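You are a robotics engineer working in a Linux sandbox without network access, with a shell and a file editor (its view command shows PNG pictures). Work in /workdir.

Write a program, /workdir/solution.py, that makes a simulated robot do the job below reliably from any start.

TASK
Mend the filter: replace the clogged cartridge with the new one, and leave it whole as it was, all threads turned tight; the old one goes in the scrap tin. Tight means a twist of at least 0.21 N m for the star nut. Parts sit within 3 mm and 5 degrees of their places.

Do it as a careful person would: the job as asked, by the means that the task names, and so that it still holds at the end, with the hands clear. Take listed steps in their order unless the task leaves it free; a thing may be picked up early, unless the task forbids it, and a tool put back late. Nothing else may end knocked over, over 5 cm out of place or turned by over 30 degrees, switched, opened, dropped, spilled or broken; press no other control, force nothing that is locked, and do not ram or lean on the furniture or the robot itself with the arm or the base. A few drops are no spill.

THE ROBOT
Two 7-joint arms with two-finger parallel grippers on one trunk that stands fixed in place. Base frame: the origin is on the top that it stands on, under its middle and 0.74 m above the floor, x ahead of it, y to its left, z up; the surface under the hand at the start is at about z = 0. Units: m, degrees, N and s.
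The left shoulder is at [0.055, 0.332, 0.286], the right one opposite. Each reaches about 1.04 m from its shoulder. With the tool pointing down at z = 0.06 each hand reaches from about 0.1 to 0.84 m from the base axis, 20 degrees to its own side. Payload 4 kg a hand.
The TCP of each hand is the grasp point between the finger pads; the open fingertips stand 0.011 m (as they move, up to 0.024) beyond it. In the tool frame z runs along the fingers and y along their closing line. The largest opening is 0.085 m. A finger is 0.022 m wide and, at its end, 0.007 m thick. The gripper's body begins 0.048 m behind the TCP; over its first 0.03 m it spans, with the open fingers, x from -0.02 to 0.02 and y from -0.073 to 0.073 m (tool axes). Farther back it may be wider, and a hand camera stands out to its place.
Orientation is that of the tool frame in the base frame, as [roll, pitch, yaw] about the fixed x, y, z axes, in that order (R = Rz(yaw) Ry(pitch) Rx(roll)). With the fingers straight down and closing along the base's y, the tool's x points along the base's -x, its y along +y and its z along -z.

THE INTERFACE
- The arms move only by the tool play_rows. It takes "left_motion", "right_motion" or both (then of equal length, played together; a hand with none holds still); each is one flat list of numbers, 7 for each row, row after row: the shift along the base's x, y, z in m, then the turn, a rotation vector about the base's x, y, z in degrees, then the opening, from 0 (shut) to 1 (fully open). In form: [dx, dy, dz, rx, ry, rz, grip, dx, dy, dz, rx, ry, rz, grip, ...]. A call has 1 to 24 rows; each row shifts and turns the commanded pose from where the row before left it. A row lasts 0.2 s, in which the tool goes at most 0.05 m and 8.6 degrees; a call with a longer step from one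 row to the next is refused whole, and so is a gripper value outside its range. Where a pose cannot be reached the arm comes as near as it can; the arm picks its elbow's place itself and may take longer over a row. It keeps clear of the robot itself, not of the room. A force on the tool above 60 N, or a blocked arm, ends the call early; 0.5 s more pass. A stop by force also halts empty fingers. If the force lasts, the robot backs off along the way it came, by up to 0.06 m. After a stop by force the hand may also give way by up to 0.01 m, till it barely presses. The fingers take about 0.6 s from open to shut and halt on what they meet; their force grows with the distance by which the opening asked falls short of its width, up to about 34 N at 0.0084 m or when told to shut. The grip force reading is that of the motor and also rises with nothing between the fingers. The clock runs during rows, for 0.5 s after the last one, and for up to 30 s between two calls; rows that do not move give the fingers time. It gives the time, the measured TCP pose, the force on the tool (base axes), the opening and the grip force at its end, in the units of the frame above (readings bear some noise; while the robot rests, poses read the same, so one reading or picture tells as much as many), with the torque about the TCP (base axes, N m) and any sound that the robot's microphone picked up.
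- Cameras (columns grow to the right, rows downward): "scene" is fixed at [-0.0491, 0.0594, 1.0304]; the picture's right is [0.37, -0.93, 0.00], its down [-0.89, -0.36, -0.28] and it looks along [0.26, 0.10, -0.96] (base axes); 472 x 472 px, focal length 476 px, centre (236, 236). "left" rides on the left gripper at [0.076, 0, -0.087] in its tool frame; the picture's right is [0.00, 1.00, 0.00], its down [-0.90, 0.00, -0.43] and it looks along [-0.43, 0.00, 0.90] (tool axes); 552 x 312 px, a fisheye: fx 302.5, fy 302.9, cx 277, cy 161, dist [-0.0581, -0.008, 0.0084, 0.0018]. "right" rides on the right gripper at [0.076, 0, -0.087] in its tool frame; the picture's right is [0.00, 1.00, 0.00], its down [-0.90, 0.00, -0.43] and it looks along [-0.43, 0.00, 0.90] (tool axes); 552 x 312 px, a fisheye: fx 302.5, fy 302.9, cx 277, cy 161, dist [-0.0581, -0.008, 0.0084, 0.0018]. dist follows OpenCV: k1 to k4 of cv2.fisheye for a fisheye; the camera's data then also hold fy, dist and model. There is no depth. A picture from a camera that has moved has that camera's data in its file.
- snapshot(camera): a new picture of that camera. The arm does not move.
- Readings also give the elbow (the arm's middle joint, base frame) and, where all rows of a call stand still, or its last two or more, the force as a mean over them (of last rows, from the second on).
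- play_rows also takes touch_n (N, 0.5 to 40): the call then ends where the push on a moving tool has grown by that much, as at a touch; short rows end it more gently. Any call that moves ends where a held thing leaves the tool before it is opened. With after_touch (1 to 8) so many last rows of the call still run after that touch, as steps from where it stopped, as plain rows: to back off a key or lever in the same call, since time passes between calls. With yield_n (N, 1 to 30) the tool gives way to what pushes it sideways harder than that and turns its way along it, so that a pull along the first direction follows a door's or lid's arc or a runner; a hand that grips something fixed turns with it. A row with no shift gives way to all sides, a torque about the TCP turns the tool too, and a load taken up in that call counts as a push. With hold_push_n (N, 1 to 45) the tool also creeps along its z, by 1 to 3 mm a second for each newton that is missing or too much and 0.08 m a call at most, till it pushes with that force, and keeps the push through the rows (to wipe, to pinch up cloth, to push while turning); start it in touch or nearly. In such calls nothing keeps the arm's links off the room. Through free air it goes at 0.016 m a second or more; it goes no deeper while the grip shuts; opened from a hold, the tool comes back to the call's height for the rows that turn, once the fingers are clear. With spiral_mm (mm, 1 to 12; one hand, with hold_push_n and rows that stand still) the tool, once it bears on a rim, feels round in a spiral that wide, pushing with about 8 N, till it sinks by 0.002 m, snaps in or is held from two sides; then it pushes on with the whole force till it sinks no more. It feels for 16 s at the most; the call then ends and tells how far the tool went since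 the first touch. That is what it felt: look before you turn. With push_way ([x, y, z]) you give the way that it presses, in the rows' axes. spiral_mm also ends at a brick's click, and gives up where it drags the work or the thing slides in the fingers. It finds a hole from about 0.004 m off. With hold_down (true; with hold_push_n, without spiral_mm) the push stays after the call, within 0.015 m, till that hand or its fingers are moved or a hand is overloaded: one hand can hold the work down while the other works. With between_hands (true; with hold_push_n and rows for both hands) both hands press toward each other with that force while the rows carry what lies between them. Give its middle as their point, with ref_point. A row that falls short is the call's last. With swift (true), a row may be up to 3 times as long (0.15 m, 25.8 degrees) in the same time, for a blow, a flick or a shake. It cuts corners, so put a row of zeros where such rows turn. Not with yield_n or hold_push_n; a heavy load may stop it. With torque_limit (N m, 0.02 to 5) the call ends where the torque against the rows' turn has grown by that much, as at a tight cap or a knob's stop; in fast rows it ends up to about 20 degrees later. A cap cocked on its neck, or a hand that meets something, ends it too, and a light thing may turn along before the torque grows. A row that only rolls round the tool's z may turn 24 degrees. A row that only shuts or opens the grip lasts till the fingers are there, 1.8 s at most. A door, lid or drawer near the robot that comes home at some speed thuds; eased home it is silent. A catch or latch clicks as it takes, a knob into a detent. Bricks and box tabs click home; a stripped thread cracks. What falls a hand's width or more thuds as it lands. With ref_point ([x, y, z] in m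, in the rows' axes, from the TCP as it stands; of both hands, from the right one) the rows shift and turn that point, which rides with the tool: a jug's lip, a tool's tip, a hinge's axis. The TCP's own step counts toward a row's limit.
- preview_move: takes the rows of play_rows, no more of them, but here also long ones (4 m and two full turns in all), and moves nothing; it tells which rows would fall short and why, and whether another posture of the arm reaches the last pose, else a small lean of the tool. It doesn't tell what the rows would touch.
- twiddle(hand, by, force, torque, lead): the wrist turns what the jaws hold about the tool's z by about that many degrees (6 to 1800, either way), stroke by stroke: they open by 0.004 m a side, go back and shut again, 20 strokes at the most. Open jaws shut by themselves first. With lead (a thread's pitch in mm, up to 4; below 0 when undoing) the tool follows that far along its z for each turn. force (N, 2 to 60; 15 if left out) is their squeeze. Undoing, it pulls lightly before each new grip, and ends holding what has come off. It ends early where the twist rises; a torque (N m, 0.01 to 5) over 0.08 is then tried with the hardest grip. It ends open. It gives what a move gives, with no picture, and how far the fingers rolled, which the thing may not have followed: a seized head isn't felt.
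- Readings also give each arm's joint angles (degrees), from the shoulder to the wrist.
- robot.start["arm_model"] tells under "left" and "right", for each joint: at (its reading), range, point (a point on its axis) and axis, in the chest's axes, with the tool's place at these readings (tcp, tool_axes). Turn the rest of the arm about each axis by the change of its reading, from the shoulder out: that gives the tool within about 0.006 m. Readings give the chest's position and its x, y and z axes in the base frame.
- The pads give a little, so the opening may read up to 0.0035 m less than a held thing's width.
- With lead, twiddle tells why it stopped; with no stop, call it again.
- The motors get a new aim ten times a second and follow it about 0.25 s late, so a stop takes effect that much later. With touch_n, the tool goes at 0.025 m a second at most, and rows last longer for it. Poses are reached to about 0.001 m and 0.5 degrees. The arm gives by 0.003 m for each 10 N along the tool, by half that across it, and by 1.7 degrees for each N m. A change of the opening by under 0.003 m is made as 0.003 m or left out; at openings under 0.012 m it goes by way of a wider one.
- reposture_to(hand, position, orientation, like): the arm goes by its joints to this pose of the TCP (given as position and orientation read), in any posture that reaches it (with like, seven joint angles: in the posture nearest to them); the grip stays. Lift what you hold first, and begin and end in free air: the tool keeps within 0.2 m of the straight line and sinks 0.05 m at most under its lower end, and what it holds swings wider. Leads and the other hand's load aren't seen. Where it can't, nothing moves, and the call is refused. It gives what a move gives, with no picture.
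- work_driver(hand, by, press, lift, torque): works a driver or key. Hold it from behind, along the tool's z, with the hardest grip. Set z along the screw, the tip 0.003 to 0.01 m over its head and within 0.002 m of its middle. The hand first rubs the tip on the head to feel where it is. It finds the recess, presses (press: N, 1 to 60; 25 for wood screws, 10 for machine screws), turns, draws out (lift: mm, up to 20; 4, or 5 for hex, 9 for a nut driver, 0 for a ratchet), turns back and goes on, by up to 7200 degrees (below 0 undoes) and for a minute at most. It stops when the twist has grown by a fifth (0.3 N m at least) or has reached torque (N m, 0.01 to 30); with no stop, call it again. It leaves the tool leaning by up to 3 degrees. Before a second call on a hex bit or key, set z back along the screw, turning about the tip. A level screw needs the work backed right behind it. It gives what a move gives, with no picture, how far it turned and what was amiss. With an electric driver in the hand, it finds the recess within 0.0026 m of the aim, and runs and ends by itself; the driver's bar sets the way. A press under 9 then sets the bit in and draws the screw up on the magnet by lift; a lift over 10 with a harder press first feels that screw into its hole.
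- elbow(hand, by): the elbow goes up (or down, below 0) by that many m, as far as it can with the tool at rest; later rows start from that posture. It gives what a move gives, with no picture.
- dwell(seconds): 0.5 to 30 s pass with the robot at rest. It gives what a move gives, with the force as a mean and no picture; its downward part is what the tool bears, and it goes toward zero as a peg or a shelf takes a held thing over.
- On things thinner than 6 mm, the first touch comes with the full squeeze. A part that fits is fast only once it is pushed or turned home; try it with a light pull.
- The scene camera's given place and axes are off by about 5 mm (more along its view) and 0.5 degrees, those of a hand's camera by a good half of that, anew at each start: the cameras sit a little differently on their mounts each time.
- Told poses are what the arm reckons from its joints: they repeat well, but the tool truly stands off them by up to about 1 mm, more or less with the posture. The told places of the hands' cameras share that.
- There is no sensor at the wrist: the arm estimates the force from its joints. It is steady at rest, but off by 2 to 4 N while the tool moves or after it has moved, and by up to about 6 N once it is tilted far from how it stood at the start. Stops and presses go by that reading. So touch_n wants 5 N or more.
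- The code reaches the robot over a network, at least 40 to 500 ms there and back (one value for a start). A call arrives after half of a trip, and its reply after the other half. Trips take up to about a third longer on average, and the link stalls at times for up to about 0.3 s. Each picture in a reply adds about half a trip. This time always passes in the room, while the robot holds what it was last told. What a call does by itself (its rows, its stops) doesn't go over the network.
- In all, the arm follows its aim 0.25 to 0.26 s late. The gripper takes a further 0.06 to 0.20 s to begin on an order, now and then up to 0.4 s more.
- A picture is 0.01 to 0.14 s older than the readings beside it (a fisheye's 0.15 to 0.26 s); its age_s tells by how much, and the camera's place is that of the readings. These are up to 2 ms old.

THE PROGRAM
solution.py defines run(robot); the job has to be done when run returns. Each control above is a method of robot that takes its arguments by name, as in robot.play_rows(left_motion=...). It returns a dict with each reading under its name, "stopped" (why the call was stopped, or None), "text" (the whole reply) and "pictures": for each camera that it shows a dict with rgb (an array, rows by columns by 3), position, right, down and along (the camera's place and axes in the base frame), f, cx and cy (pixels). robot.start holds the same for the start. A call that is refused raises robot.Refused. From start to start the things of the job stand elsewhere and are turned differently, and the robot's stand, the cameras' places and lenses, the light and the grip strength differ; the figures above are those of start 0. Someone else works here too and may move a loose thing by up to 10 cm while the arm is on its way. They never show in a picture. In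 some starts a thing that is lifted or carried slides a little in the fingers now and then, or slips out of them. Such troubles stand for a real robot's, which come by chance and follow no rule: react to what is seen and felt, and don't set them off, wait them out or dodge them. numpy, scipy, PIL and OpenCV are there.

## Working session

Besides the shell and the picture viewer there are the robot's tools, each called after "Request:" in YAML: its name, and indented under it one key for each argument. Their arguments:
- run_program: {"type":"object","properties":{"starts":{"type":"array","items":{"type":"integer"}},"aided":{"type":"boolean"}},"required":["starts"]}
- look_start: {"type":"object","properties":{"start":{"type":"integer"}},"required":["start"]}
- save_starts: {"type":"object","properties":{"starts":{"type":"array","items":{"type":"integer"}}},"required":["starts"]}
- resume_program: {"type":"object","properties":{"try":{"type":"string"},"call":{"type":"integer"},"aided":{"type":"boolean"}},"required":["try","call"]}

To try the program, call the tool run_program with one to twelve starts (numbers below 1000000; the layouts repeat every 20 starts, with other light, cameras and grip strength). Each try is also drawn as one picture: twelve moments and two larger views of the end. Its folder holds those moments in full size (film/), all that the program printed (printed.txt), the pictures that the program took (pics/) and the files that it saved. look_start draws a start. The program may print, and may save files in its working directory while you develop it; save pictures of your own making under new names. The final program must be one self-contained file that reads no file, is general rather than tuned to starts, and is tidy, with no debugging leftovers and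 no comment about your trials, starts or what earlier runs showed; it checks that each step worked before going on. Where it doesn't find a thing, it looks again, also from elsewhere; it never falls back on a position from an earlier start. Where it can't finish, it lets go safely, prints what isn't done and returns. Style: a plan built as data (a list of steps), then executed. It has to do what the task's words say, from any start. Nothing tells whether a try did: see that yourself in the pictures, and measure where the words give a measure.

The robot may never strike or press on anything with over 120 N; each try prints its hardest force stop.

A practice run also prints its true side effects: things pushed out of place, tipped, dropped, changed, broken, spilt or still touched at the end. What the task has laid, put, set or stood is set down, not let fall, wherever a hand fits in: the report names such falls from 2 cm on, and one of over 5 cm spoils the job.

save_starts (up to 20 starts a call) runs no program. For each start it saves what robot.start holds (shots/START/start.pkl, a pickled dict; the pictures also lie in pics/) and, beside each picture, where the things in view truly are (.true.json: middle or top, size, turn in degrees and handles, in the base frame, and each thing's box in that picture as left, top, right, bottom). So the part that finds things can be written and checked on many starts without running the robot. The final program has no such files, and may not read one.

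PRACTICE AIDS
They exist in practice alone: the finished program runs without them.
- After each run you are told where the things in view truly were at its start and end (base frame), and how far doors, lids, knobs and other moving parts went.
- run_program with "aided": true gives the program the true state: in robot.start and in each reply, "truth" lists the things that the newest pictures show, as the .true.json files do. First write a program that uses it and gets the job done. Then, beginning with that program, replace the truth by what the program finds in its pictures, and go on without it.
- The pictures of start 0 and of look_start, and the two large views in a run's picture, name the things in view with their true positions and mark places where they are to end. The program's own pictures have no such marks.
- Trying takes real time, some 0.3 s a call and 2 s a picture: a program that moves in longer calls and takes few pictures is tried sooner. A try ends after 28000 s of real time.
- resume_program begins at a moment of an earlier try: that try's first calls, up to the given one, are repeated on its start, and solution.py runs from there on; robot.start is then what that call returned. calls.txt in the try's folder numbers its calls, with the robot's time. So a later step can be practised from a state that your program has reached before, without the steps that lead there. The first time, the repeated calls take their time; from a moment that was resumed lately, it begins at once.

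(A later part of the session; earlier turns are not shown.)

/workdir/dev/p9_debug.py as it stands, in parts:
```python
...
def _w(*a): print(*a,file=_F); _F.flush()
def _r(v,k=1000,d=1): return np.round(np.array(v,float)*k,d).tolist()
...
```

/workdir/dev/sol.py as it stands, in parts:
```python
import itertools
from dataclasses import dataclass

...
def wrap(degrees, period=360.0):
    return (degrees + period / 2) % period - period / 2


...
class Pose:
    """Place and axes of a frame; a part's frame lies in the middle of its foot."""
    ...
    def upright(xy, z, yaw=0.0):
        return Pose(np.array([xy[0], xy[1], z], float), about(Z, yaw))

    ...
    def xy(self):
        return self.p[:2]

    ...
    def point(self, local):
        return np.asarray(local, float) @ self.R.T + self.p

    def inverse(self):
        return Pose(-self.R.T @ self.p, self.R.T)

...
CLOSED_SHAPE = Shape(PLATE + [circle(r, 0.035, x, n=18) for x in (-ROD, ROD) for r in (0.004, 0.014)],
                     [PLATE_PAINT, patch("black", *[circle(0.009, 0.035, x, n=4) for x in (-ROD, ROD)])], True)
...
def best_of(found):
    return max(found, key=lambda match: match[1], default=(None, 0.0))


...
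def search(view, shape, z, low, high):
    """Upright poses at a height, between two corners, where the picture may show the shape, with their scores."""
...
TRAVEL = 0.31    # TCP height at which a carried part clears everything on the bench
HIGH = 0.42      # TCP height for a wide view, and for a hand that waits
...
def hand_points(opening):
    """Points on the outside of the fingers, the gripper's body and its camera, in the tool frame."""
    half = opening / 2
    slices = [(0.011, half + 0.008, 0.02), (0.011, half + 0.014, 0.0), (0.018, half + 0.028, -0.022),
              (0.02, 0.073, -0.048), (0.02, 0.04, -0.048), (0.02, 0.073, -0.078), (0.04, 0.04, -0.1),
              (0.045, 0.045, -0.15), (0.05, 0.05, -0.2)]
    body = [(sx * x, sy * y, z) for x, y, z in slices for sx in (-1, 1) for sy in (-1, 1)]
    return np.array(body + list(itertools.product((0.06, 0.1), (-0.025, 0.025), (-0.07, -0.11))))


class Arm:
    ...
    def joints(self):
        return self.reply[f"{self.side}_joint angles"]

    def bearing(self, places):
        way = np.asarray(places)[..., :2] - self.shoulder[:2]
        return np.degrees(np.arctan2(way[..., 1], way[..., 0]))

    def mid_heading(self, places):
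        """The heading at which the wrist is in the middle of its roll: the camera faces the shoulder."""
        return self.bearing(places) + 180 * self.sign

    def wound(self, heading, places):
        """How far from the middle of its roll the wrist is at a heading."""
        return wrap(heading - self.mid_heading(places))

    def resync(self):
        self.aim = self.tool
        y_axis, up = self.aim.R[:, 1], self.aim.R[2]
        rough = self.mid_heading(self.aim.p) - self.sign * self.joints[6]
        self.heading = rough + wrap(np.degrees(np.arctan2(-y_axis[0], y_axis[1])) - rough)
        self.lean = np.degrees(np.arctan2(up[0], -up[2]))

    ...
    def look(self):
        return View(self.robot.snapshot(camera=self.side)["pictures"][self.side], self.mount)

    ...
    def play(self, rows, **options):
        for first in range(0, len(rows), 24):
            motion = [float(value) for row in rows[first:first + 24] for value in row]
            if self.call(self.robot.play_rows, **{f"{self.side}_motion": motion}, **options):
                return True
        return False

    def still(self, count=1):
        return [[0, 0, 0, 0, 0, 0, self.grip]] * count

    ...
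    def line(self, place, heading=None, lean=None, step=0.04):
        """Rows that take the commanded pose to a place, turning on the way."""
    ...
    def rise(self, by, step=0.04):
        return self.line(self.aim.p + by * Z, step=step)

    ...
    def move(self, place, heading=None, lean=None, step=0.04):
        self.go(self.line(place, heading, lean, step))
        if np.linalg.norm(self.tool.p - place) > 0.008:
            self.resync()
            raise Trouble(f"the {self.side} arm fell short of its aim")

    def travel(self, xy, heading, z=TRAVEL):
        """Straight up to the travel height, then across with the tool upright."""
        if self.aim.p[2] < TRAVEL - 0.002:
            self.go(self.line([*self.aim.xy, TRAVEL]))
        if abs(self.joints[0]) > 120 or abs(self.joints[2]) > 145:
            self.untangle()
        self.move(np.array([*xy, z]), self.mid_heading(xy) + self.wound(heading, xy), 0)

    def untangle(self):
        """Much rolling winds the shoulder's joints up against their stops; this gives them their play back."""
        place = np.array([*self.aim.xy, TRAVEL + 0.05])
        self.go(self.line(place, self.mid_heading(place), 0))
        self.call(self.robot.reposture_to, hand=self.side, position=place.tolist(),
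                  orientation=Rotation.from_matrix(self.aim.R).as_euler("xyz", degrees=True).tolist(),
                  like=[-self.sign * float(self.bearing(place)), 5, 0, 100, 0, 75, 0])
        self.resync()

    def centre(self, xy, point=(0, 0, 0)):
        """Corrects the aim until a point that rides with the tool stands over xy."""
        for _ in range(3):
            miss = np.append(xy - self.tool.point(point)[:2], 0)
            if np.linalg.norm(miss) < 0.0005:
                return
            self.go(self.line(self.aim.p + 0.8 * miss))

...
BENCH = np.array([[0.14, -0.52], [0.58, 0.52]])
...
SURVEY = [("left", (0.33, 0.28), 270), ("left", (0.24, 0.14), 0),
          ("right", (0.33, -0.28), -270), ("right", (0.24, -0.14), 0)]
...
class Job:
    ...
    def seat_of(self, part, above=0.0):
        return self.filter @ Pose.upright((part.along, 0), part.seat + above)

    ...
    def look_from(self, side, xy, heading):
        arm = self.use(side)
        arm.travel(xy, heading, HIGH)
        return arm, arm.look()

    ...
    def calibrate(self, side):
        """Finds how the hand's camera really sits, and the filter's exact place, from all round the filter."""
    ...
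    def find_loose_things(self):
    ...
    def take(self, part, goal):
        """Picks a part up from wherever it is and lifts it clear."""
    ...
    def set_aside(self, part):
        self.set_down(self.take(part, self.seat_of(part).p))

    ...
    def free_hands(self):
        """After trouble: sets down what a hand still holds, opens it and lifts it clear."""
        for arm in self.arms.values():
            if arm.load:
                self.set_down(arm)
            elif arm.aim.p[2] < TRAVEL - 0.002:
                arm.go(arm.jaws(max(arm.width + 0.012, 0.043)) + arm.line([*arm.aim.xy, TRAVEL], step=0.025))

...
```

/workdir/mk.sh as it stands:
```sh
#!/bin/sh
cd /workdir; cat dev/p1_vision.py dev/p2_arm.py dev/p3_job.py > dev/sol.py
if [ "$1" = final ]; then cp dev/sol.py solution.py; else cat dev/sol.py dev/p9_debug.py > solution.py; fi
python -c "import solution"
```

Request:
run_program:
  starts: [45]
  aided: true

```text
start 45: the program ran to its end; ended at 133 s after 63 calls; force stops 0; side effects: none; picture: runs/019_start45/film.png
truly, at the start (base frame, m): new cartridge middle [0.37, -0.118, 0.049], turned 159.0 degrees; clear sleeve middle [0.36, 0.1, 0.087], turned -90.0 degrees; filter head middle [0.36, 0.1, 0.155], turned -90.0 degrees; star nut middle [0.36, 0.158, 0.163], turned -90.0 degrees; star nut middle [0.36, 0.042, 0.163], turned -90.0 degrees; clogged cartridge middle [0.36, 0.1, 0.087], turned -90.0 degrees; flt scrap top [0.29, 0.448, 0.004], turned -101.0 degrees; wine filter leaflet middle [0.586, 0.195, 0.133], turned -83.0 degrees; scrap tin middle [0.29, 0.448, 0.02], turned -101.0 degrees
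truly, at the end (base frame, m): new cartridge middle [0.37, -0.118, 0.049], turned 159.0 degrees; clear sleeve middle [0.36, 0.1, 0.087], turned -90.0 degrees; filter head middle [0.36, 0.1, 0.155], turned -90.0 degrees; star nut middle [0.36, 0.158, 0.163], turned -90.0 degrees; star nut middle [0.36, 0.042, 0.163], turned -90.0 degrees; clogged cartridge middle [0.36, 0.1, 0.087], turned -90.0 degrees; flt scrap top [0.29, 0.448, 0.004], turned -101.0 degrees; straw wine flask middle [0.64, -0.46, 0.158], turned 120.0 degrees; scrap tin middle [0.29, 0.448, 0.02], turned -101.0 degrees
```

Request:
resume_program:
  try: "017_start45"
  call: 185
  aided: true

```text
start 45: the program ran to its end; ended at 456 s after 2 calls; force stops 0; side effects: none; picture: runs/020_start45/film.png
truly, at the start (base frame, m): new cartridge middle [0.37, -0.118, 0.049], turned 159.0 degrees; clear sleeve middle [0.36, 0.1, 0.087], turned -90.0 degrees; filter head middle [0.36, 0.1, 0.155], turned -90.0 degrees; star nut middle [0.36, 0.158, 0.163], turned -90.0 degrees; star nut middle [0.36, 0.042, 0.163], turned -90.0 degrees; clogged cartridge middle [0.36, 0.1, 0.087], turned -90.0 degrees; flt scrap top [0.29, 0.448, 0.004], turned -101.0 degrees; wine filter leaflet middle [0.586, 0.195, 0.133], turned -83.0 degrees; scrap tin middle [0.29, 0.448, 0.02], turned -101.0 degrees
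truly, at the end (base frame, m): new cartridge middle [0.37, -0.118, 0.049], turned 159.0 degrees; clear sleeve middle [0.422, -0.344, 0.055], turned -180.0 degrees; filter head middle [0.471, -0.219, 0.019], turned -180.0 degrees; star nut middle [0.243, -0.046, 0.009], turned 143.0 degrees; star nut middle [0.495, -0.09, 0.009], turned -30.0 degrees; clogged cartridge middle [0.36, 0.1, 0.087], turned -90.0 degrees; flt scrap top [0.29, 0.448, 0.004], turned -101.0 degrees; wine filter leaflet middle [0.586, 0.195, 0.133], turned -83.0 degrees
```

```bash
cd /workdir; cat runs/019_start45/log.txt runs/020_start45/log.txt | cut -c1-200
```

```text
(0.42, -0.28) w-90 L35 [ 0.42  -0.282  0.035] err 2 q [62, 52, 43, 116, 0, 34, -111] [ 0.22 -0.04  0.54] 20.3 
(0.42, -0.28) w-90 L-60 [ 0.421 -0.282  0.09 ] err 2 q [-20, 54, 13, 106, -52, 81, -12] [ 0.38 -0.45  0.53] 26.3 
touch -60 [ 0.421 -0.282  0.033] err 0 q [-20, 61, 12, 104, -54, 77, -7] [ 0.4  -0.46  0.49] 31.2 stopped in row 16 (r
touch -50 [ 0.42 -0.28  0.02] err 0 q [-16, 57, 14, 109, -56, 68, -8] [ 0.4  -0.43  0.52] 36.2 
touch -70 [ 0.42  -0.28   0.055] err 0 q [-25, 65, 10, 100, -53, 86, -7] [ 0.4  -0.49  0.46] 40.5 stopped in row 11 (r
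back [ 0.42 -0.28  0.14] err 1 q [31, 22, 31, 117, -17, 45, -72] [ 0.2  -0.25  0.67] 43.8 
(0.42, -0.28) w-70 L35 [ 0.419 -0.281  0.034] err 1 q [68, 51, 45, 127, 7, 16, -104] [ 0.19 -0.03  0.55] 51.9 
(0.42, -0.28) w-70 L-60 [ 0.42  -0.28   0.089] err 1 q [-14, 58, 12, 91, -40, 90, -14] [ 0.4  -0.42  0.51] 57.9 
back [ 0.42 -0.28  0.14] err 1 q [29, 22, 28, 117, -14, 44, -55] [ 0.2  -0.26  0.67] 60.9 
(0.42, -0.28) w70 L35 [ 0.419 -0.279  0.035] err 1 q [-37, 45, -22, 126, -50, 25, 147] [ 0.29 -0.51  0.58] 72.0 
(0.42, -0.28) w70 L-20 [ 0.42 -0.28  0.09] err 1 q [36, 34, 20, 112, 9, 46, 53] [ 0.26 -0.2   0.63] 76.9 
back [ 0.419 -0.28   0.14 ] err 1 q [17, 21, 12, 117, -6, 43, 76] [ 0.2  -0.29  0.68] 78.7 
(0.42, -0.28) w90 L35 [ 0.42  -0.281  0.035] err 1 q [-20, 45, -3, 115, -43, 46, 154] [ 0.34 -0.44  0.58] 86.7 
(0.42, -0.28) w90 L-20 [ 0.42  -0.281  0.09 ] err 1 q [39, 31, 21, 119, 15, 37, 65] [ 0.23 -0.2   0.65] 91.8 
back [ 0.42 -0.28  0.14] err 0 q [17, 21, 12, 117, -6, 43, 96] [ 0.2  -0.29  0.68] 93.7 
(0.5, -0.25) w-90 L35 [ 0.499 -0.251  0.035] err 2 q [60, 58, 47, 101, -7, 44, -101] [ 0.24 -0.02  0.5 ] 106.4 
(0.5, -0.25) w-90 L-60 [ 0.499 -0.252  0.09 ] err 2 q [-14, 58, 12, 91, -55, 85, -22] [ 0.4  -0.42  0.51] 112.3 
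back [ 0.499 -0.252  0.14 ] err 2 q [33, 32, 34, 102, -21, 53, -70] [ 0.25 -0.21  0.64] 115.3 
(0.36, -0.28) w-90 L35 [ 0.361 -0.28   0.034] err 1 q [70, 50, 44, 126, -3, 29, -111] [ 0.18 -0.02  0.55] 123.6 
(0.36, -0.28) w-90 L-60 [ 0.36  -0.28   0.089] err 1 q [-25, 52, 10, 115, -48, 76, -5] [ 0.36 -0.47  0.55] 129.6 
back [ 0.361 -0.279  0.14 ] err 1 q [36, 16, 33, 127, -13, 41, -74] [ 0.16 -0.27  0.69] 132.6 
 [0.361 0.099 0.31 ] err 0 q [159, -33, 89, 96, 34, 86, 17] [0.28 0.4  0.64] 449.1 
at [0.362 0.099 0.311] err 1 q [159, -33, 89, 96, 34, 86, 17] [0.28 0.4  0.64] 449.9 
rep [0.362 0.1   0.311] err 0 q [38, 10, 0, 94, 0, 75, 52] [0.12 0.29 0.7 ] 456.0 
```

```bash
cd /workdir/dev && python - <<'E'
s=open('p2_arm.py').read()
def rep(a,b):
    global s
    assert s.count(a)==1,a
    s=s.replace(a,b)
rep('''    return np.array(body + list(itertools.product((0.06, 0.1), (-0.025, 0.025), (-0.07, -0.11))))''',
'''    camera = [(x, y, z) for x, z in ((0.058, -0.075), (0.094, -0.095), (0.09, -0.125)) for y in (-0.025, 0.025)]
    return np.array(body + camera)''')
a=s.index("        if abs(self.joints[0]) > 120"); b=s.index("    def centre(self")
s=s[:a]+'''        self.untangle()
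        self.move(np.array([*xy, z]), self.mid_heading(xy) + self.wound(heading, xy), 0)
        self.untangle()

    def untangle(self):
        """The arm's first and third joints can wind up against their stops; this gives them their play back."""
        if max(abs(self.joints[0]), abs(self.joints[2]) - 25) > (165 if self.load else 120):
            place, heading = self.aim.p, self.heading
            like = [-self.sign * self.bearing(place), 15, 0, 90, 0, 75, -self.sign * self.wound(heading, place)]
            with contextlib.suppress(self.robot.Refused):
                self.reply = self.robot.reposture_to(
                    hand=self.side, position=self.reply[f"{self.side}_position"],
                    orientation=self.reply[f"{self.side}_orientation"], like=[float(angle) for angle in like])
            self.resync()
            self.move(place, self.heading + wrap(heading - self.heading), 0)

'''+s[b:]
open('p2_arm.py','w').write(s)
s=open('p1_vision.py').read()
rep("import itertools\n","import contextlib\nimport itertools\n")
open('p1_vision.py','w').write(s)
E
cat > t2.py <<'E'


def run(robot):
    J=Job(robot); rng=np.random.default_rng(int(abs(robot.start['right_position'][0])*1e4+abs(robot.start['left_position'][1])*1e5))
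    J.views=[J.look_from(*s) for s in SURVEY[1:3]]
    found=[m for _,v in J.views for m in search(v,CLOSED_SHAPE,J.head.seat,*BENCH)]
    pose,_=best_of(found); J.filter=Pose.upright(pose.xy,0.0,90+wrap(pose.yaw-90,180))
    J.calibrate('right'); J.find_loose_things(); a=J.arms['right']; J.arms['left'].shoulder=np.array([0.06,2.0,0.3])
    tn=lambda p:{'head':'filter head','sleeve':'clear sleeve'}.get(p.name,'star nut' if 'nut' in p.name else p.name)
    def shot():
        a.look(); return _S['truth']
    def drop(part,mode):
        J.take(part,J.seat_of(part).p); start=part.pose.p.copy(); low=start[2]+part.hold
        if mode=='lift':
            z=rng.uniform(low+0.04,TRAVEL); a.move(np.array([*a.aim.xy,z-0.03]))
            rows=a.rise(0.015); a.grip=1.0; rows+=a.rise(0.06,0.03)
        else:
            to=np.array([rng.uniform(0.25,0.42),rng.uniform(-0.35,0.1)]) if abs(start[2])>0.02 else J.filter.xy
            k=rng.uniform(0.1,0.7); d=np.append(to-a.aim.xy,0); rows=a.line(a.aim.p+k*d); a.grip=1.0; rows+=a.line(a.aim.p+0.08*d/np.linalg.norm(d)); z=TRAVEL
        a.load=None; a.play(rows+a.still(3)); xy=a.aim.xy.copy(); robot.dwell(seconds=2)
        T=[]
        for w in (-90,30): a.travel(xy,a.mid_heading(xy)+w,HIGH); T=[t for t in shot() if t['name']==tn(part)] or T
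        other=[n.pose.xy for n in J.nuts if n is not part]
        if part in J.nuts and len(T)>1: T=[max(T,key=lambda t:np.linalg.norm(t['centre'][:2]-other[0]))]
        _w('DROP',part.name,mode,'from',_r(start,d=0),'z %.2f'%z,'at',_r(xy,d=0),'->',T and (T[0]['centre'],T[0]['tilt'],T[0]['yaw']),'pic',len(_LOG)-2)
        if not T: return False
        t=T[0]; c=np.array(t['centre']); zz=max(c[2]+0.17,0.22)
        for w in (30,-90):
            try: a.travel(c[:2],a.mid_heading(c)+w); a.move(np.array([*c[:2],zz])); shot()
            except Trouble: pass
        loc=J.filter.inverse().point(c)
        part.pose=Pose.upright(c,c[2]-part.height/2,t['yaw']); part.fitted=False
        if t['tilt']<3 and np.linalg.norm(c[:2]-J.seat_of(part).xy)<0.005: part.fitted=True; return True
        return t['tilt']<3 and c[2]-part.height/2<0.003
    for part in [J.new,*J.nuts,J.head,J.sleeve,J.old]:
        try:
            ok=drop(part,rng.choice(['lift','travel']))
            if ok: ok=drop(part,rng.choice(['lift','travel']))
            if ok and part.fitted: J.set_aside(part)
        except Trouble as e:
            try: J.free_hands()
            except Trouble: return
E
cd ..; ./mk.sh; cat dev/sol.py dev/t2.py dev/p9_debug.py > solution.py; python -c "import solution"
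```

```text
(no output)
```

Request:
run_program:
  starts: [62,66,69,70,67,65]
  aided: true

```text
start 62: the program ran to its end; ended at 74 s after 40 calls; force stops 0; side effects: none; picture: runs/021_start62/film.png
truly, at the start (base frame, m): new cartridge middle [0.23, -0.132, 0.049], turned -53.0 degrees; clear sleeve middle [0.36, 0.0, 0.087], turned -90.0 degrees; filter head middle [0.36, 0.0, 0.155], turned -90.0 degrees; star nut middle [0.36, 0.058, 0.163], turned -90.0 degrees; star nut middle [0.36, -0.058, 0.163], turned -90.0 degrees; clogged cartridge middle [0.36, 0.0, 0.087], turned -90.0 degrees; flt scrap top [0.27, 0.266, 0.004], turned -129.0 degrees; scrap tin middle [0.27, 0.266, 0.02], turned -129.0 degrees; wine filter leaflet middle [0.627, -0.107, 0.133], turned -88.0 degrees
truly, at the end (base frame, m): new cartridge middle [0.23, -0.13, 0.049], turned -69.0 degrees; clear sleeve middle [0.36, 0.0, 0.087], turned -90.0 degrees; filter head middle [0.36, 0.0, 0.155], turned -90.0 degrees; star nut middle [0.36, 0.058, 0.163], turned -90.0 degrees; star nut middle [0.36, -0.058, 0.163], turned -90.0 degrees; clogged cartridge middle [0.36, 0.0, 0.087], turned -90.0 degrees; flt scrap top [0.27, 0.266, 0.004], turned -129.0 degrees; wine filter leaflet middle [0.627, -0.107, 0.133], turned -88.0 degrees; scrap tin middle [0.27, 0.266, 0.02], turned -129.0 degrees
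play(rows+a.still(3)); xy=a.aim.xy.copy(); robot.dwell(seconds=2)
                                                              ~~~~~~~~~~~^^^^^^^^^^^
  File "solution.py", line 1032, in f
    else: _w('   #%d %.0fs'%(_S['n'],_S['t']),n,r.get('stopped'),r.get('fingers rolled'),r.get('strokes'),_r(r[k['hand']+'_position']),_r(r[k['hand']+'_joint angles'],1,0))
                                                                                                               ~^^^^^^^^
KeyError: 'hand'

start 66: the program ran to its end; ended at 85 s after 39 calls; force stops 0; side effects: none; picture: runs/021_start66/film.png
truly, at the start (base frame, m): new cartridge middle [0.357, -0.336, 0.049], turned 169.0 degrees; clear sleeve middle [0.36, 0.0, 0.087], turned -90.0 degrees; filter head middle [0.36, 0.0, 0.155], turned -90.0 degrees; star nut middle [0.36, 0.058, 0.163], turned -90.0 degrees; star nut middle [0.36, -0.058, 0.163], turned -90.0 degrees; clogged cartridge middle [0.36, 0.0, 0.087], turned -90.0 degrees; flt scrap top [0.344, 0.192, 0.004], turned -77.0 degrees; scrap tin middle [0.344, 0.192, 0.02], turned -77.0 degrees
truly, at the end (base frame, m): new cartridge middle [0.359, -0.337, 0.049], turned 169.0 degrees; clear sleeve middle [0.36, 0.0, 0.087], turned -90.0 degrees; filter head middle [0.36, 0.0, 0.155], turned -90.0 degrees; star nut middle [0.36, 0.058, 0.163], turned -90.0 degrees; star nut middle [0.36, -0.058, 0.163], turned -90.0 degrees; clogged cartridge middle [0.36, 0.0, 0.087], turned -90.0 degrees; flt scrap top [0.344, 0.192, 0.004], turned -77.0 degrees; straw wine flask middle [0.64, -0.56, 0.158], turned 120.0 degrees
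play(rows+a.still(3)); xy=a.aim.xy.copy(); robot.dwell(seconds=2)
                                                              ~~~~~~~~~~~^^^^^^^^^^^
  File "solution.py", line 1032, in f
    else: _w('   #%d %.0fs'%(_S['n'],_S['t']),n,r.get('stopped'),r.get('fingers rolled'),r.get('strokes'),_r(r[k['hand']+'_position']),_r(r[k['hand']+'_joint angles'],1,0))
                                                                                                               ~^^^^^^^^
KeyError: 'hand'

start 69: the program ran to its end; ended at 77 s after 37 calls; force stops 0; side effects: none; picture: runs/021_start69/film.png
truly, at the start (base frame, m): new cartridge middle [0.297, -0.189, 0.049], turned 128.0 degrees; clear sleeve middle [0.36, 0.05, 0.087], turned -90.0 degrees; filter head middle [0.36, 0.05, 0.155], turned -90.0 degrees; star nut middle [0.36, 0.108, 0.163], turned -90.0 degrees; star nut middle [0.36, -0.008, 0.163], turned -90.0 degrees; clogged cartridge middle [0.36, 0.05, 0.087], turned -90.0 degrees; flt scrap top [0.297, 0.388, 0.004], turned -88.0 degrees; scrap tin middle [0.297, 0.388, 0.02], turned -88.0 degrees
truly, at the end (base frame, m): new cartridge middle [0.234, -0.078, 0.02], turned -160.0 degrees; clear sleeve middle [0.36, 0.05, 0.087], turned -90.0 degrees; filter head middle [0.36, 0.05, 0.155], turned -90.0 degrees; star nut middle [0.36, 0.108, 0.163], turned -90.0 degrees; star nut middle [0.36, -0.008, 0.163], turned -90.0 degrees; clogged cartridge middle [0.36, 0.05, 0.087], turned -90.0 degrees; flt scrap top [0.297, 0.388, 0.004], turned -88.0 degrees; wine filter leaflet middle [0.619, 0.168, 0.133], turned -90.0 degrees; scrap tin middle [0.297, 0.388, 0.02], turned -88.0 degrees
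play(rows+a.still(3)); xy=a.aim.xy.copy(); robot.dwell(seconds=2)
                                                              ~~~~~~~~~~~^^^^^^^^^^^
  File "solution.py", line 1032, in f
    else: _w('   #%d %.0fs'%(_S['n'],_S['t']),n,r.get('stopped'),r.get('fingers rolled'),r.get('strokes'),_r(r[k['hand']+'_position']),_r(r[k['hand']+'_joint angles'],1,0))
                                                                                                               ~^^^^^^^^
KeyError: 'hand'

start 70: the program ran to its end; ended at 85 s after 40 calls; force stops 0; side effects: none; picture: runs/021_start70/film.png
truly, at the start (base frame, m): new cartridge middle [0.377, -0.256, 0.049], turned -162.0 degrees; clear sleeve middle [0.36, -0.1, 0.087], turned -90.0 degrees; filter head middle [0.36, -0.1, 0.155], turned -90.0 degrees; star nut middle [0.36, -0.042, 0.163], turned -90.0 degrees; star nut middle [0.36, -0.158, 0.163], turned -90.0 degrees; clogged cartridge middle [0.36, -0.1, 0.087], turned -90.0 degrees; flt scrap top [0.304, 0.224, 0.004], turned -65.0 degrees; wine filter leaflet middle [0.585, -0.174, 0.133], turned -101.0 degrees
truly, at the end (base frame, m): new cartridge middle [0.366, -0.158, 0.22], turned -162.0 degrees; clear sleeve middle [0.36, -0.1, 0.087], turned -90.0 degrees; filter head middle [0.36, -0.1, 0.155], turned -90.0 degrees; star nut middle [0.36, -0.042, 0.163], turned -90.0 degrees; star nut middle [0.36, -0.158, 0.163], turned -90.0 degrees; clogged cartridge middle [0.36, -0.1, 0.087], turned -90.0 degrees; flt scrap top [0.304, 0.224, 0.004], turned -65.0 degrees; wine filter leaflet middle [0.585, -0.174, 0.133], turned -101.0 degrees; scrap tin middle [0.304, 0.224, 0.02], turned -65.0 degrees
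play(rows+a.still(3)); xy=a.aim.xy.copy(); robot.dwell(seconds=2)
                                                              ~~~~~~~~~~~^^^^^^^^^^^
  File "solution.py", line 1032, in f
    else: _w('   #%d %.0fs'%(_S['n'],_S['t']),n,r.get('stopped'),r.get('fingers rolled'),r.get('strokes'),_r(r[k['hand']+'_position']),_r(r[k['hand']+'_joint angles'],1,0))
                                                                                                               ~^^^^^^^^
KeyError: 'hand'

start 67: the program ran to its end; ended at 70 s after 39 calls; force stops 0; side effects: none; picture: runs/021_start67/film.png
truly, at the start (base frame, m): new cartridge middle [0.444, -0.251, 0.049], turned -138.0 degrees; clear sleeve middle [0.31, 0.05, 0.087], turned -90.0 degrees; filter head middle [0.31, 0.05, 0.155], turned -90.0 degrees; star nut middle [0.31, 0.108, 0.163], turned -90.0 degrees; star nut middle [0.31, -0.008, 0.163], turned -90.0 degrees; clogged cartridge middle [0.31, 0.05, 0.087], turned -90.0 degrees; flt scrap top [0.312, 0.308, 0.004], turned -75.0 degrees; wine filter leaflet middle [0.544, 0.176, 0.133], turned -93.0 degrees; scrap tin middle [0.312, 0.308, 0.02], turned -75.0 degrees
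truly, at the end (base frame, m): new cartridge middle [0.377, -0.099, 0.02], turned -157.0 degrees; clear sleeve middle [0.31, 0.05, 0.087], turned -90.0 degrees; filter head middle [0.31, 0.05, 0.155], turned -90.0 degrees; star nut middle [0.31, 0.108, 0.163], turned -90.0 degrees; star nut middle [0.31, -0.008, 0.163], turned -90.0 degrees; clogged cartridge middle [0.31, 0.05, 0.087], turned -90.0 degrees; flt scrap top [0.312, 0.308, 0.004], turned -75.0 degrees; wine filter leaflet middle [0.544, 0.176, 0.133], turned -93.0 degrees; scrap tin middle [0.312, 0.308, 0.02], turned -75.0 degrees
play(rows+a.still(3)); xy=a.aim.xy.copy(); robot.dwell(seconds=2)
                                                              ~~~~~~~~~~~^^^^^^^^^^^
  File "solution.py", line 1032, in f
    else: _w('   #%d %.0fs'%(_S['n'],_S['t']),n,r.get('stopped'),r.get('fingers rolled'),r.get('strokes'),_r(r[k['hand']+'_position']),_r(r[k['hand']+'_joint angles'],1,0))
                                                                                                               ~^^^^^^^^
KeyError: 'hand'

start 65: the program ran to its end; ended at 75 s after 38 calls; force stops 0; side effects: none; picture: runs/021_start65/film.png
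truly, at the start (base frame, m): new cartridge middle [0.37, -0.118, 0.049], turned 159.0 degrees; clear sleeve middle [0.36, 0.1, 0.087], turned -90.0 degrees; filter head middle [0.36, 0.1, 0.155], turned -90.0 degrees; star nut middle [0.36, 0.158, 0.163], turned -90.0 degrees; star nut middle [0.36, 0.042, 0.163], turned -90.0 degrees; clogged cartridge middle [0.36, 0.1, 0.087], turned -90.0 degrees; flt scrap top [0.29, 0.448, 0.004], turned -101.0 degrees
truly, at the end (base frame, m): new cartridge middle [0.37, -0.118, 0.049], turned 154.0 degrees; clear sleeve middle [0.36, 0.1, 0.087], turned -90.0 degrees; filter head middle [0.36, 0.1, 0.155], turned -90.0 degrees; star nut middle [0.36, 0.158, 0.163], turned -90.0 degrees; star nut middle [0.36, 0.042, 0.163], turned -90.0 degrees; clogged cartridge middle [0.36, 0.1, 0.087], turned -90.0 degrees; flt scrap top [0.29, 0.448, 0.004], turned -101.0 degrees; wine filter leaflet middle [0.586, 0.195, 0.133], turned -83.0 degrees; scrap tin middle [0.29, 0.448, 0.02], turned -101.0 degrees
play(rows+a.still(3)); xy=a.aim.xy.copy(); robot.dwell(seconds=2)
                                                              ~~~~~~~~~~~^^^^^^^^^^^
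  File "solution.py", line 1032, in f
    else: _w('   #%d %.0fs'%(_S['n'],_S['t']),n,r.get('stopped'),r.get('fingers rolled'),r.get('strokes'),_r(r[k['hand']+'_position']),_r(r[k['hand']+'_joint angles'],1,0))
                                                                                                               ~^^^^^^^^
KeyError: 'hand'
```

```bash
cd /workdir; for d in runs/021_*; do echo $d; grep "^DROP\|^END\|Error" $d/log.txt | sed 's/\.0\b//g; s/, /,/g; s/DROP //' | cut -c1-130; done
```

```text
runs/021_start62
KeyError: 'hand'
END 40 calls 73.7 s; cpu 4 elbow y,z 0.362 0.652 q1 56.2
runs/021_start65
KeyError: 'hand'
END 38 calls 75.1 s; cpu 4 elbow y,z 0.4128 0.6109 q1 76.3
runs/021_start66
KeyError: 'hand'
END 39 calls 85.1 s; cpu 4 elbow y,z 0.3631 0.6409 q1 50.8
runs/021_start67
KeyError: 'hand'
END 39 calls 70.1 s; cpu 4 elbow y,z 0.345 0.6501 q1 78.6
runs/021_start69
KeyError: 'hand'
END 37 calls 77.1 s; cpu 4 elbow y,z 0.3841 0.6149 q1 60
runs/021_start70
KeyError: 'hand'
END 40 calls 84.7 s; cpu 4 elbow y,z 0.362 0.631 q1 50.7
```

```bash
cd /workdir; ls; ls dev runs | head -80; wc -l dev/*.py; cat mk.sh; cat dev/p9_debug.py; cat dev/t2.py
```

```text
body.py
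dev
lib0.py
lib1.py
mk.sh
pics
runs
shots
solution.py
start0
tmp
dev:
cal0.py
dv.py
lg.sh
old_p2.py
old_p3.py
p1_vision.py
p2_arm.py
p3_job.py
p9_debug.py
sl.py
sol.py
t1.py
t2.py
v0.py

runs:
002_start0
003_start0
004_start0
005_start0
006_start0
007_start0
008_start0
009_start0
010_start0
011_start20
011_start21
011_start22
011_start23
011_start24
011_start25
011_start26
011_start27
011_start28
011_start29
011_start30
011_start31
012_start32
012_start33
012_start34
013_start32
014_start32
014_start33
014_start35
014_start36
015_start35
016_start35
017_start40
017_start41
017_start42
017_start43
017_start44
017_start45
017_start46
017_start47
017_start48
017_start49
017_start50
017_start52
018_start45
019_start45
020_start45
021_start62
021_start65
021_start66
021_start67
021_start69
021_start70
    28 dev/cal0.py
    35 dev/dv.py
   169 dev/old_p2.py
   478 dev/old_p3.py
   265 dev/p1_vision.py
   196 dev/p2_arm.py
   502 dev/p3_job.py
    72 dev/p9_debug.py
     5 dev/sl.py
   963 dev/sol.py
    28 dev/t1.py
    42 dev/t2.py
    33 dev/v0.py
  2816 total
#!/bin/sh
cd /workdir; cat dev/p1_vision.py dev/p2_arm.py dev/p3_job.py > dev/sol.py
if [ "$1" = final ]; then cp dev/sol.py solution.py; else cat dev/sol.py dev/p9_debug.py > solution.py; fi
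python -c "import solution"


# ---- development wrapper
import pickle as _pk, traceback as _tb, builtins as _bi, time as _tm
_run=run; _LOG=[]; _F=None; _S={'t':0,'truth':[],'n':0,'job':None}
def _w(*a): print(*a,file=_F); _F.flush()
def _r(v,k=1000,d=1): return np.round(np.array(v,float)*k,d).tolist()
class _Robot:
    def __init__(s,r):
        s._r=r; s.start=r.start; s.Refused=r.Refused
        for n in ('play_rows','snapshot','twiddle','dwell','preview_move','reposture_to','elbow'): setattr(s,n,s._mk(n))
    def _mk(s,n):
        def f(**k):
            r=getattr(s._r,n)(**k); _S['n']+=1
            if 'time_s' in r: _S['t']=r['time_s']
            if 'left_elbow' in r:
                _S['ey']=max(_S.get('ey',0),r['left_elbow'][1]); _S['ez']=min(_S.get('ez',1),r['left_elbow'][2],r['right_elbow'][2]); _S['q1']=max(_S.get('q1',0),abs(r['right_joint angles'][0]),abs(r['left_joint angles'][0]))
            for x in r:
                if 'sound' in x and r[x]: _w('   SOUND #%d'%_S['n'],r[x])
            if n=='snapshot':
                h=k['camera']; _S['truth']=r.get('truth',[]); j=_S['job']; a=j.arms[h]
                pic=dict(r['pictures'][h]); pic['png']=cv2.imencode('.png',pic.pop('rgb'))[1]
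                _LOG.append(dict(tag=[x.name for x in _tb.extract_stack()][-4:-2],hand=h,pic=pic,truth=_S['truth'],p=a.tool.p,R=a.tool.R,w=a.width,mount=a.mount,t=_S['t'],load=a.load and a.load.name,held=a.held and (a.held.p.copy(),a.held.R.copy()),n=_S['n']))
            elif n=='play_rows':
                h='left' if 'left_motion' in k else 'right'; o={x:y for x,y in k.items() if 'motion' not in x}
                if o or r['stopped'] or _S.get('v'): _w('   #%d %.0fs'%(_S['n'],_S['t']),h[0],o,_r(r[h+'_position']),'F',r[h+'_contact_force'],'Tz',r[h+'_ft_torque'][2],'w',r[h+'_width'],(r['stopped'] or '')[:110], r['text'][:200].split('\n')[0] if 'spiral_mm' in o else '')
            else: _w('   #%d %.0fs'%(_S['n'],_S['t']),n,r.get('stopped'),r.get('fingers rolled'),r.get('strokes'),_r(r[k['hand']+'_position']),_r(r[k['hand']+'_joint angles'],1,0))
            return r
        return f
_NAMES={'head':'filter head','sleeve':'clear sleeve'}
def _err(thing,pose):
    n=_NAMES.get(thing.name,'star nut' if 'nut' in thing.name else thing.name)
    T=[t for t in _S['truth'] if t['name']==n]
    if not T or pose is None: return ''
    c=pose.point((0,0,thing.height/2)); t=min(T,key=lambda t:np.linalg.norm(c-t['centre']))
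    return 'err %s tilt %s/%.1f'%(_r(c-t['centre']),t['tilt'],np.degrees(np.arccos(min(1,pose.R[2,2]))))+(' yaw %.1f'%wrap(pose.yaw-t['yaw'],180) if thing.shape.oblong else '')
_fit=fit
def fit(*a,**k):
    r=_fit(*a,**k); _S.setdefault('sc',[]).append(round(r[1],2)); return r
def _wrap(name,after=None):
    f=getattr(Job,name)
    def g(self,*a,**k):
        if not after: _w('%s %s #%d %.0fs'%(name,[getattr(x,'name',getattr(x,'side',x)) for x in a[:2] if not isinstance(x,np.ndarray)],_S['n'],_S['t']))
        _S['sc']=[]
        r=f(self,*a,**k)
        if after: after(self,r,*a)
        return r
    setattr(Job,name,g)
for _n in ('find_filter','calibrate','find_loose_things','hunt','take','set_down','insert','unscrew','run_down','tighten','free_hands'):
    if hasattr(Job,_n): _wrap(_n)
_wrap('sight',lambda j,r,t,*a:_w('  sight[%d]'%(len(_LOG)-1),t.name,r,_S['sc'],t.pose and _r(t.pose.p,d=0),_err(t,t.pose)))
_wrap('check_hold',lambda j,r,a:_w('  hold[%d]'%(len(_LOG)-1),_S['sc'],_r(a.held.p),'lean %.1f'%j.upright_lean(a),_err(a.load,a.tool@a.held)))
_wrap('choose_grasp',lambda j,r,*a:_w('  grasp',r[0].side,round(r[1]),r[2]))
_wrap('choose_release',lambda j,r,*a:_w('  release',_r(r[0],d=0),r[1]))
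_wrap('land',lambda j,r,*a:_w('  land',_r(r)))
_wrap('calibrate',lambda j,r,s:_w('  mount',_r(j.arms[s].mount),_r(j.filter.p),round(j.filter.yaw,2),_err(j.head,j.head.pose)))
_wrap('hunt',lambda j,r,t:_w('  hunted',t.name,t.fitted,_r(t.pose.p,d=0),_err(t,t.pose)))
_wrap('tighten',lambda j,r,t:_w('  nut',_S['sc'],_r(t.pose.p),_err(t,t.pose)))
_wrap('find_loose_things',lambda j,r:_w('  loose',_r(j.tin.pose.p,d=0),_r(j.new.pose.p,d=0)))
_init=Job.__init__
def _i(self,r): _init(self,r); _S['job']=self
Job.__init__=_i
_ti=Trouble.__init__
def _t(self,*a): _ti(self,*a); _w('TROUBLE #%d %.0fs'%(_S['n'],_S['t']),*a)
Trouble.__init__=_t
def run(robot):
    global _F
    _F=open('log.txt','w'); t0=_tm.process_time()
    try: _run(_Robot(robot))
    except Exception: _w(_tb.format_exc()); print(_tb.format_exc()[-500:])
    finally:
        _w('END',_S['n'],'calls',_S['t'],'s; cpu',round(_tm.process_time()-t0),'elbow y,z',_S.get('ey'),_S.get('ez'),'q1',_S.get('q1')); _pk.dump(_LOG,open('log.pkl','wb')); _F.close()


def run(robot):
    J=Job(robot); rng=np.random.default_rng(int(abs(robot.start['right_position'][0])*1e4+abs(robot.start['left_position'][1])*1e5))
    J.views=[J.look_from(*s) for s in SURVEY[1:3]]
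    found=[m for _,v in J.views for m in search(v,CLOSED_SHAPE,J.head.seat,*BENCH)]
    pose,_=best_of(found); J.filter=Pose.upright(pose.xy,0.0,90+wrap(pose.yaw-90,180))
    J.calibrate('right'); J.find_loose_things(); a=J.arms['right']; J.arms['left'].shoulder=np.array([0.06,2.0,0.3])
    tn=lambda p:{'head':'filter head','sleeve':'clear sleeve'}.get(p.name,'star nut' if 'nut' in p.name else p.name)
    def shot():
        a.look(); return _S['truth']
    def drop(part,mode):
        J.take(part,J.seat_of(part).p); start=part.pose.p.copy(); low=start[2]+part.hold
        if mode=='lift':
            z=rng.uniform(low+0.04,TRAVEL); a.move(np.array([*a.aim.xy,z-0.03]))
            rows=a.rise(0.015); a.grip=1.0; rows+=a.rise(0.06,0.03)
        else:
            to=np.array([rng.uniform(0.25,0.42),rng.uniform(-0.35,0.1)]) if abs(start[2])>0.02 else J.filter.xy
            k=rng.uniform(0.1,0.7); d=np.append(to-a.aim.xy,0); rows=a.line(a.aim.p+k*d); a.grip=1.0; rows+=a.line(a.aim.p+0.08*d/np.linalg.norm(d)); z=TRAVEL
        a.load=None; a.play(rows+a.still(3)); xy=a.aim.xy.copy(); robot.dwell(seconds=2)
        T=[]
        for w in (-90,30): a.travel(xy,a.mid_heading(xy)+w,HIGH); T=[t for t in shot() if t['name']==tn(part)] or T
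        other=[n.pose.xy for n in J.nuts if n is not part]
        if part in J.nuts and len(T)>1: T=[max(T,key=lambda t:np.linalg.norm(t['centre'][:2]-other[0]))]
        _w('DROP',part.name,mode,'from',_r(start,d=0),'z %.2f'%z,'at',_r(xy,d=0),'->',T and (T[0]['centre'],T[0]['tilt'],T[0]['yaw']),'pic',len(_LOG)-2)
        if not T: return False
        t=T[0]; c=np.array(t['centre']); zz=max(c[2]+0.17,0.22)
        for w in (30,-90):
            try: a.travel(c[:2],a.mid_heading(c)+w); a.move(np.array([*c[:2],zz])); shot()
            except Trouble: pass
        loc=J.filter.inverse().point(c)
        part.pose=Pose.upright(c,c[2]-part.height/2,t['yaw']); part.fitted=False
        if t['tilt']<3 and np.linalg.norm(c[:2]-J.seat_of(part).xy)<0.005: part.fitted=True; return True
        return t['tilt']<3 and c[2]-part.height/2<0.003
    for part in [J.new,*J.nuts,J.head,J.sleeve,J.old]:
        try:
            ok=drop(part,rng.choice(['lift','travel']))
            if ok: ok=drop(part,rng.choice(['lift','travel']))
            if ok and part.fitted: J.set_aside(part)
        except Trouble as e:
            try: J.free_hands()
            except Trouble: return
```

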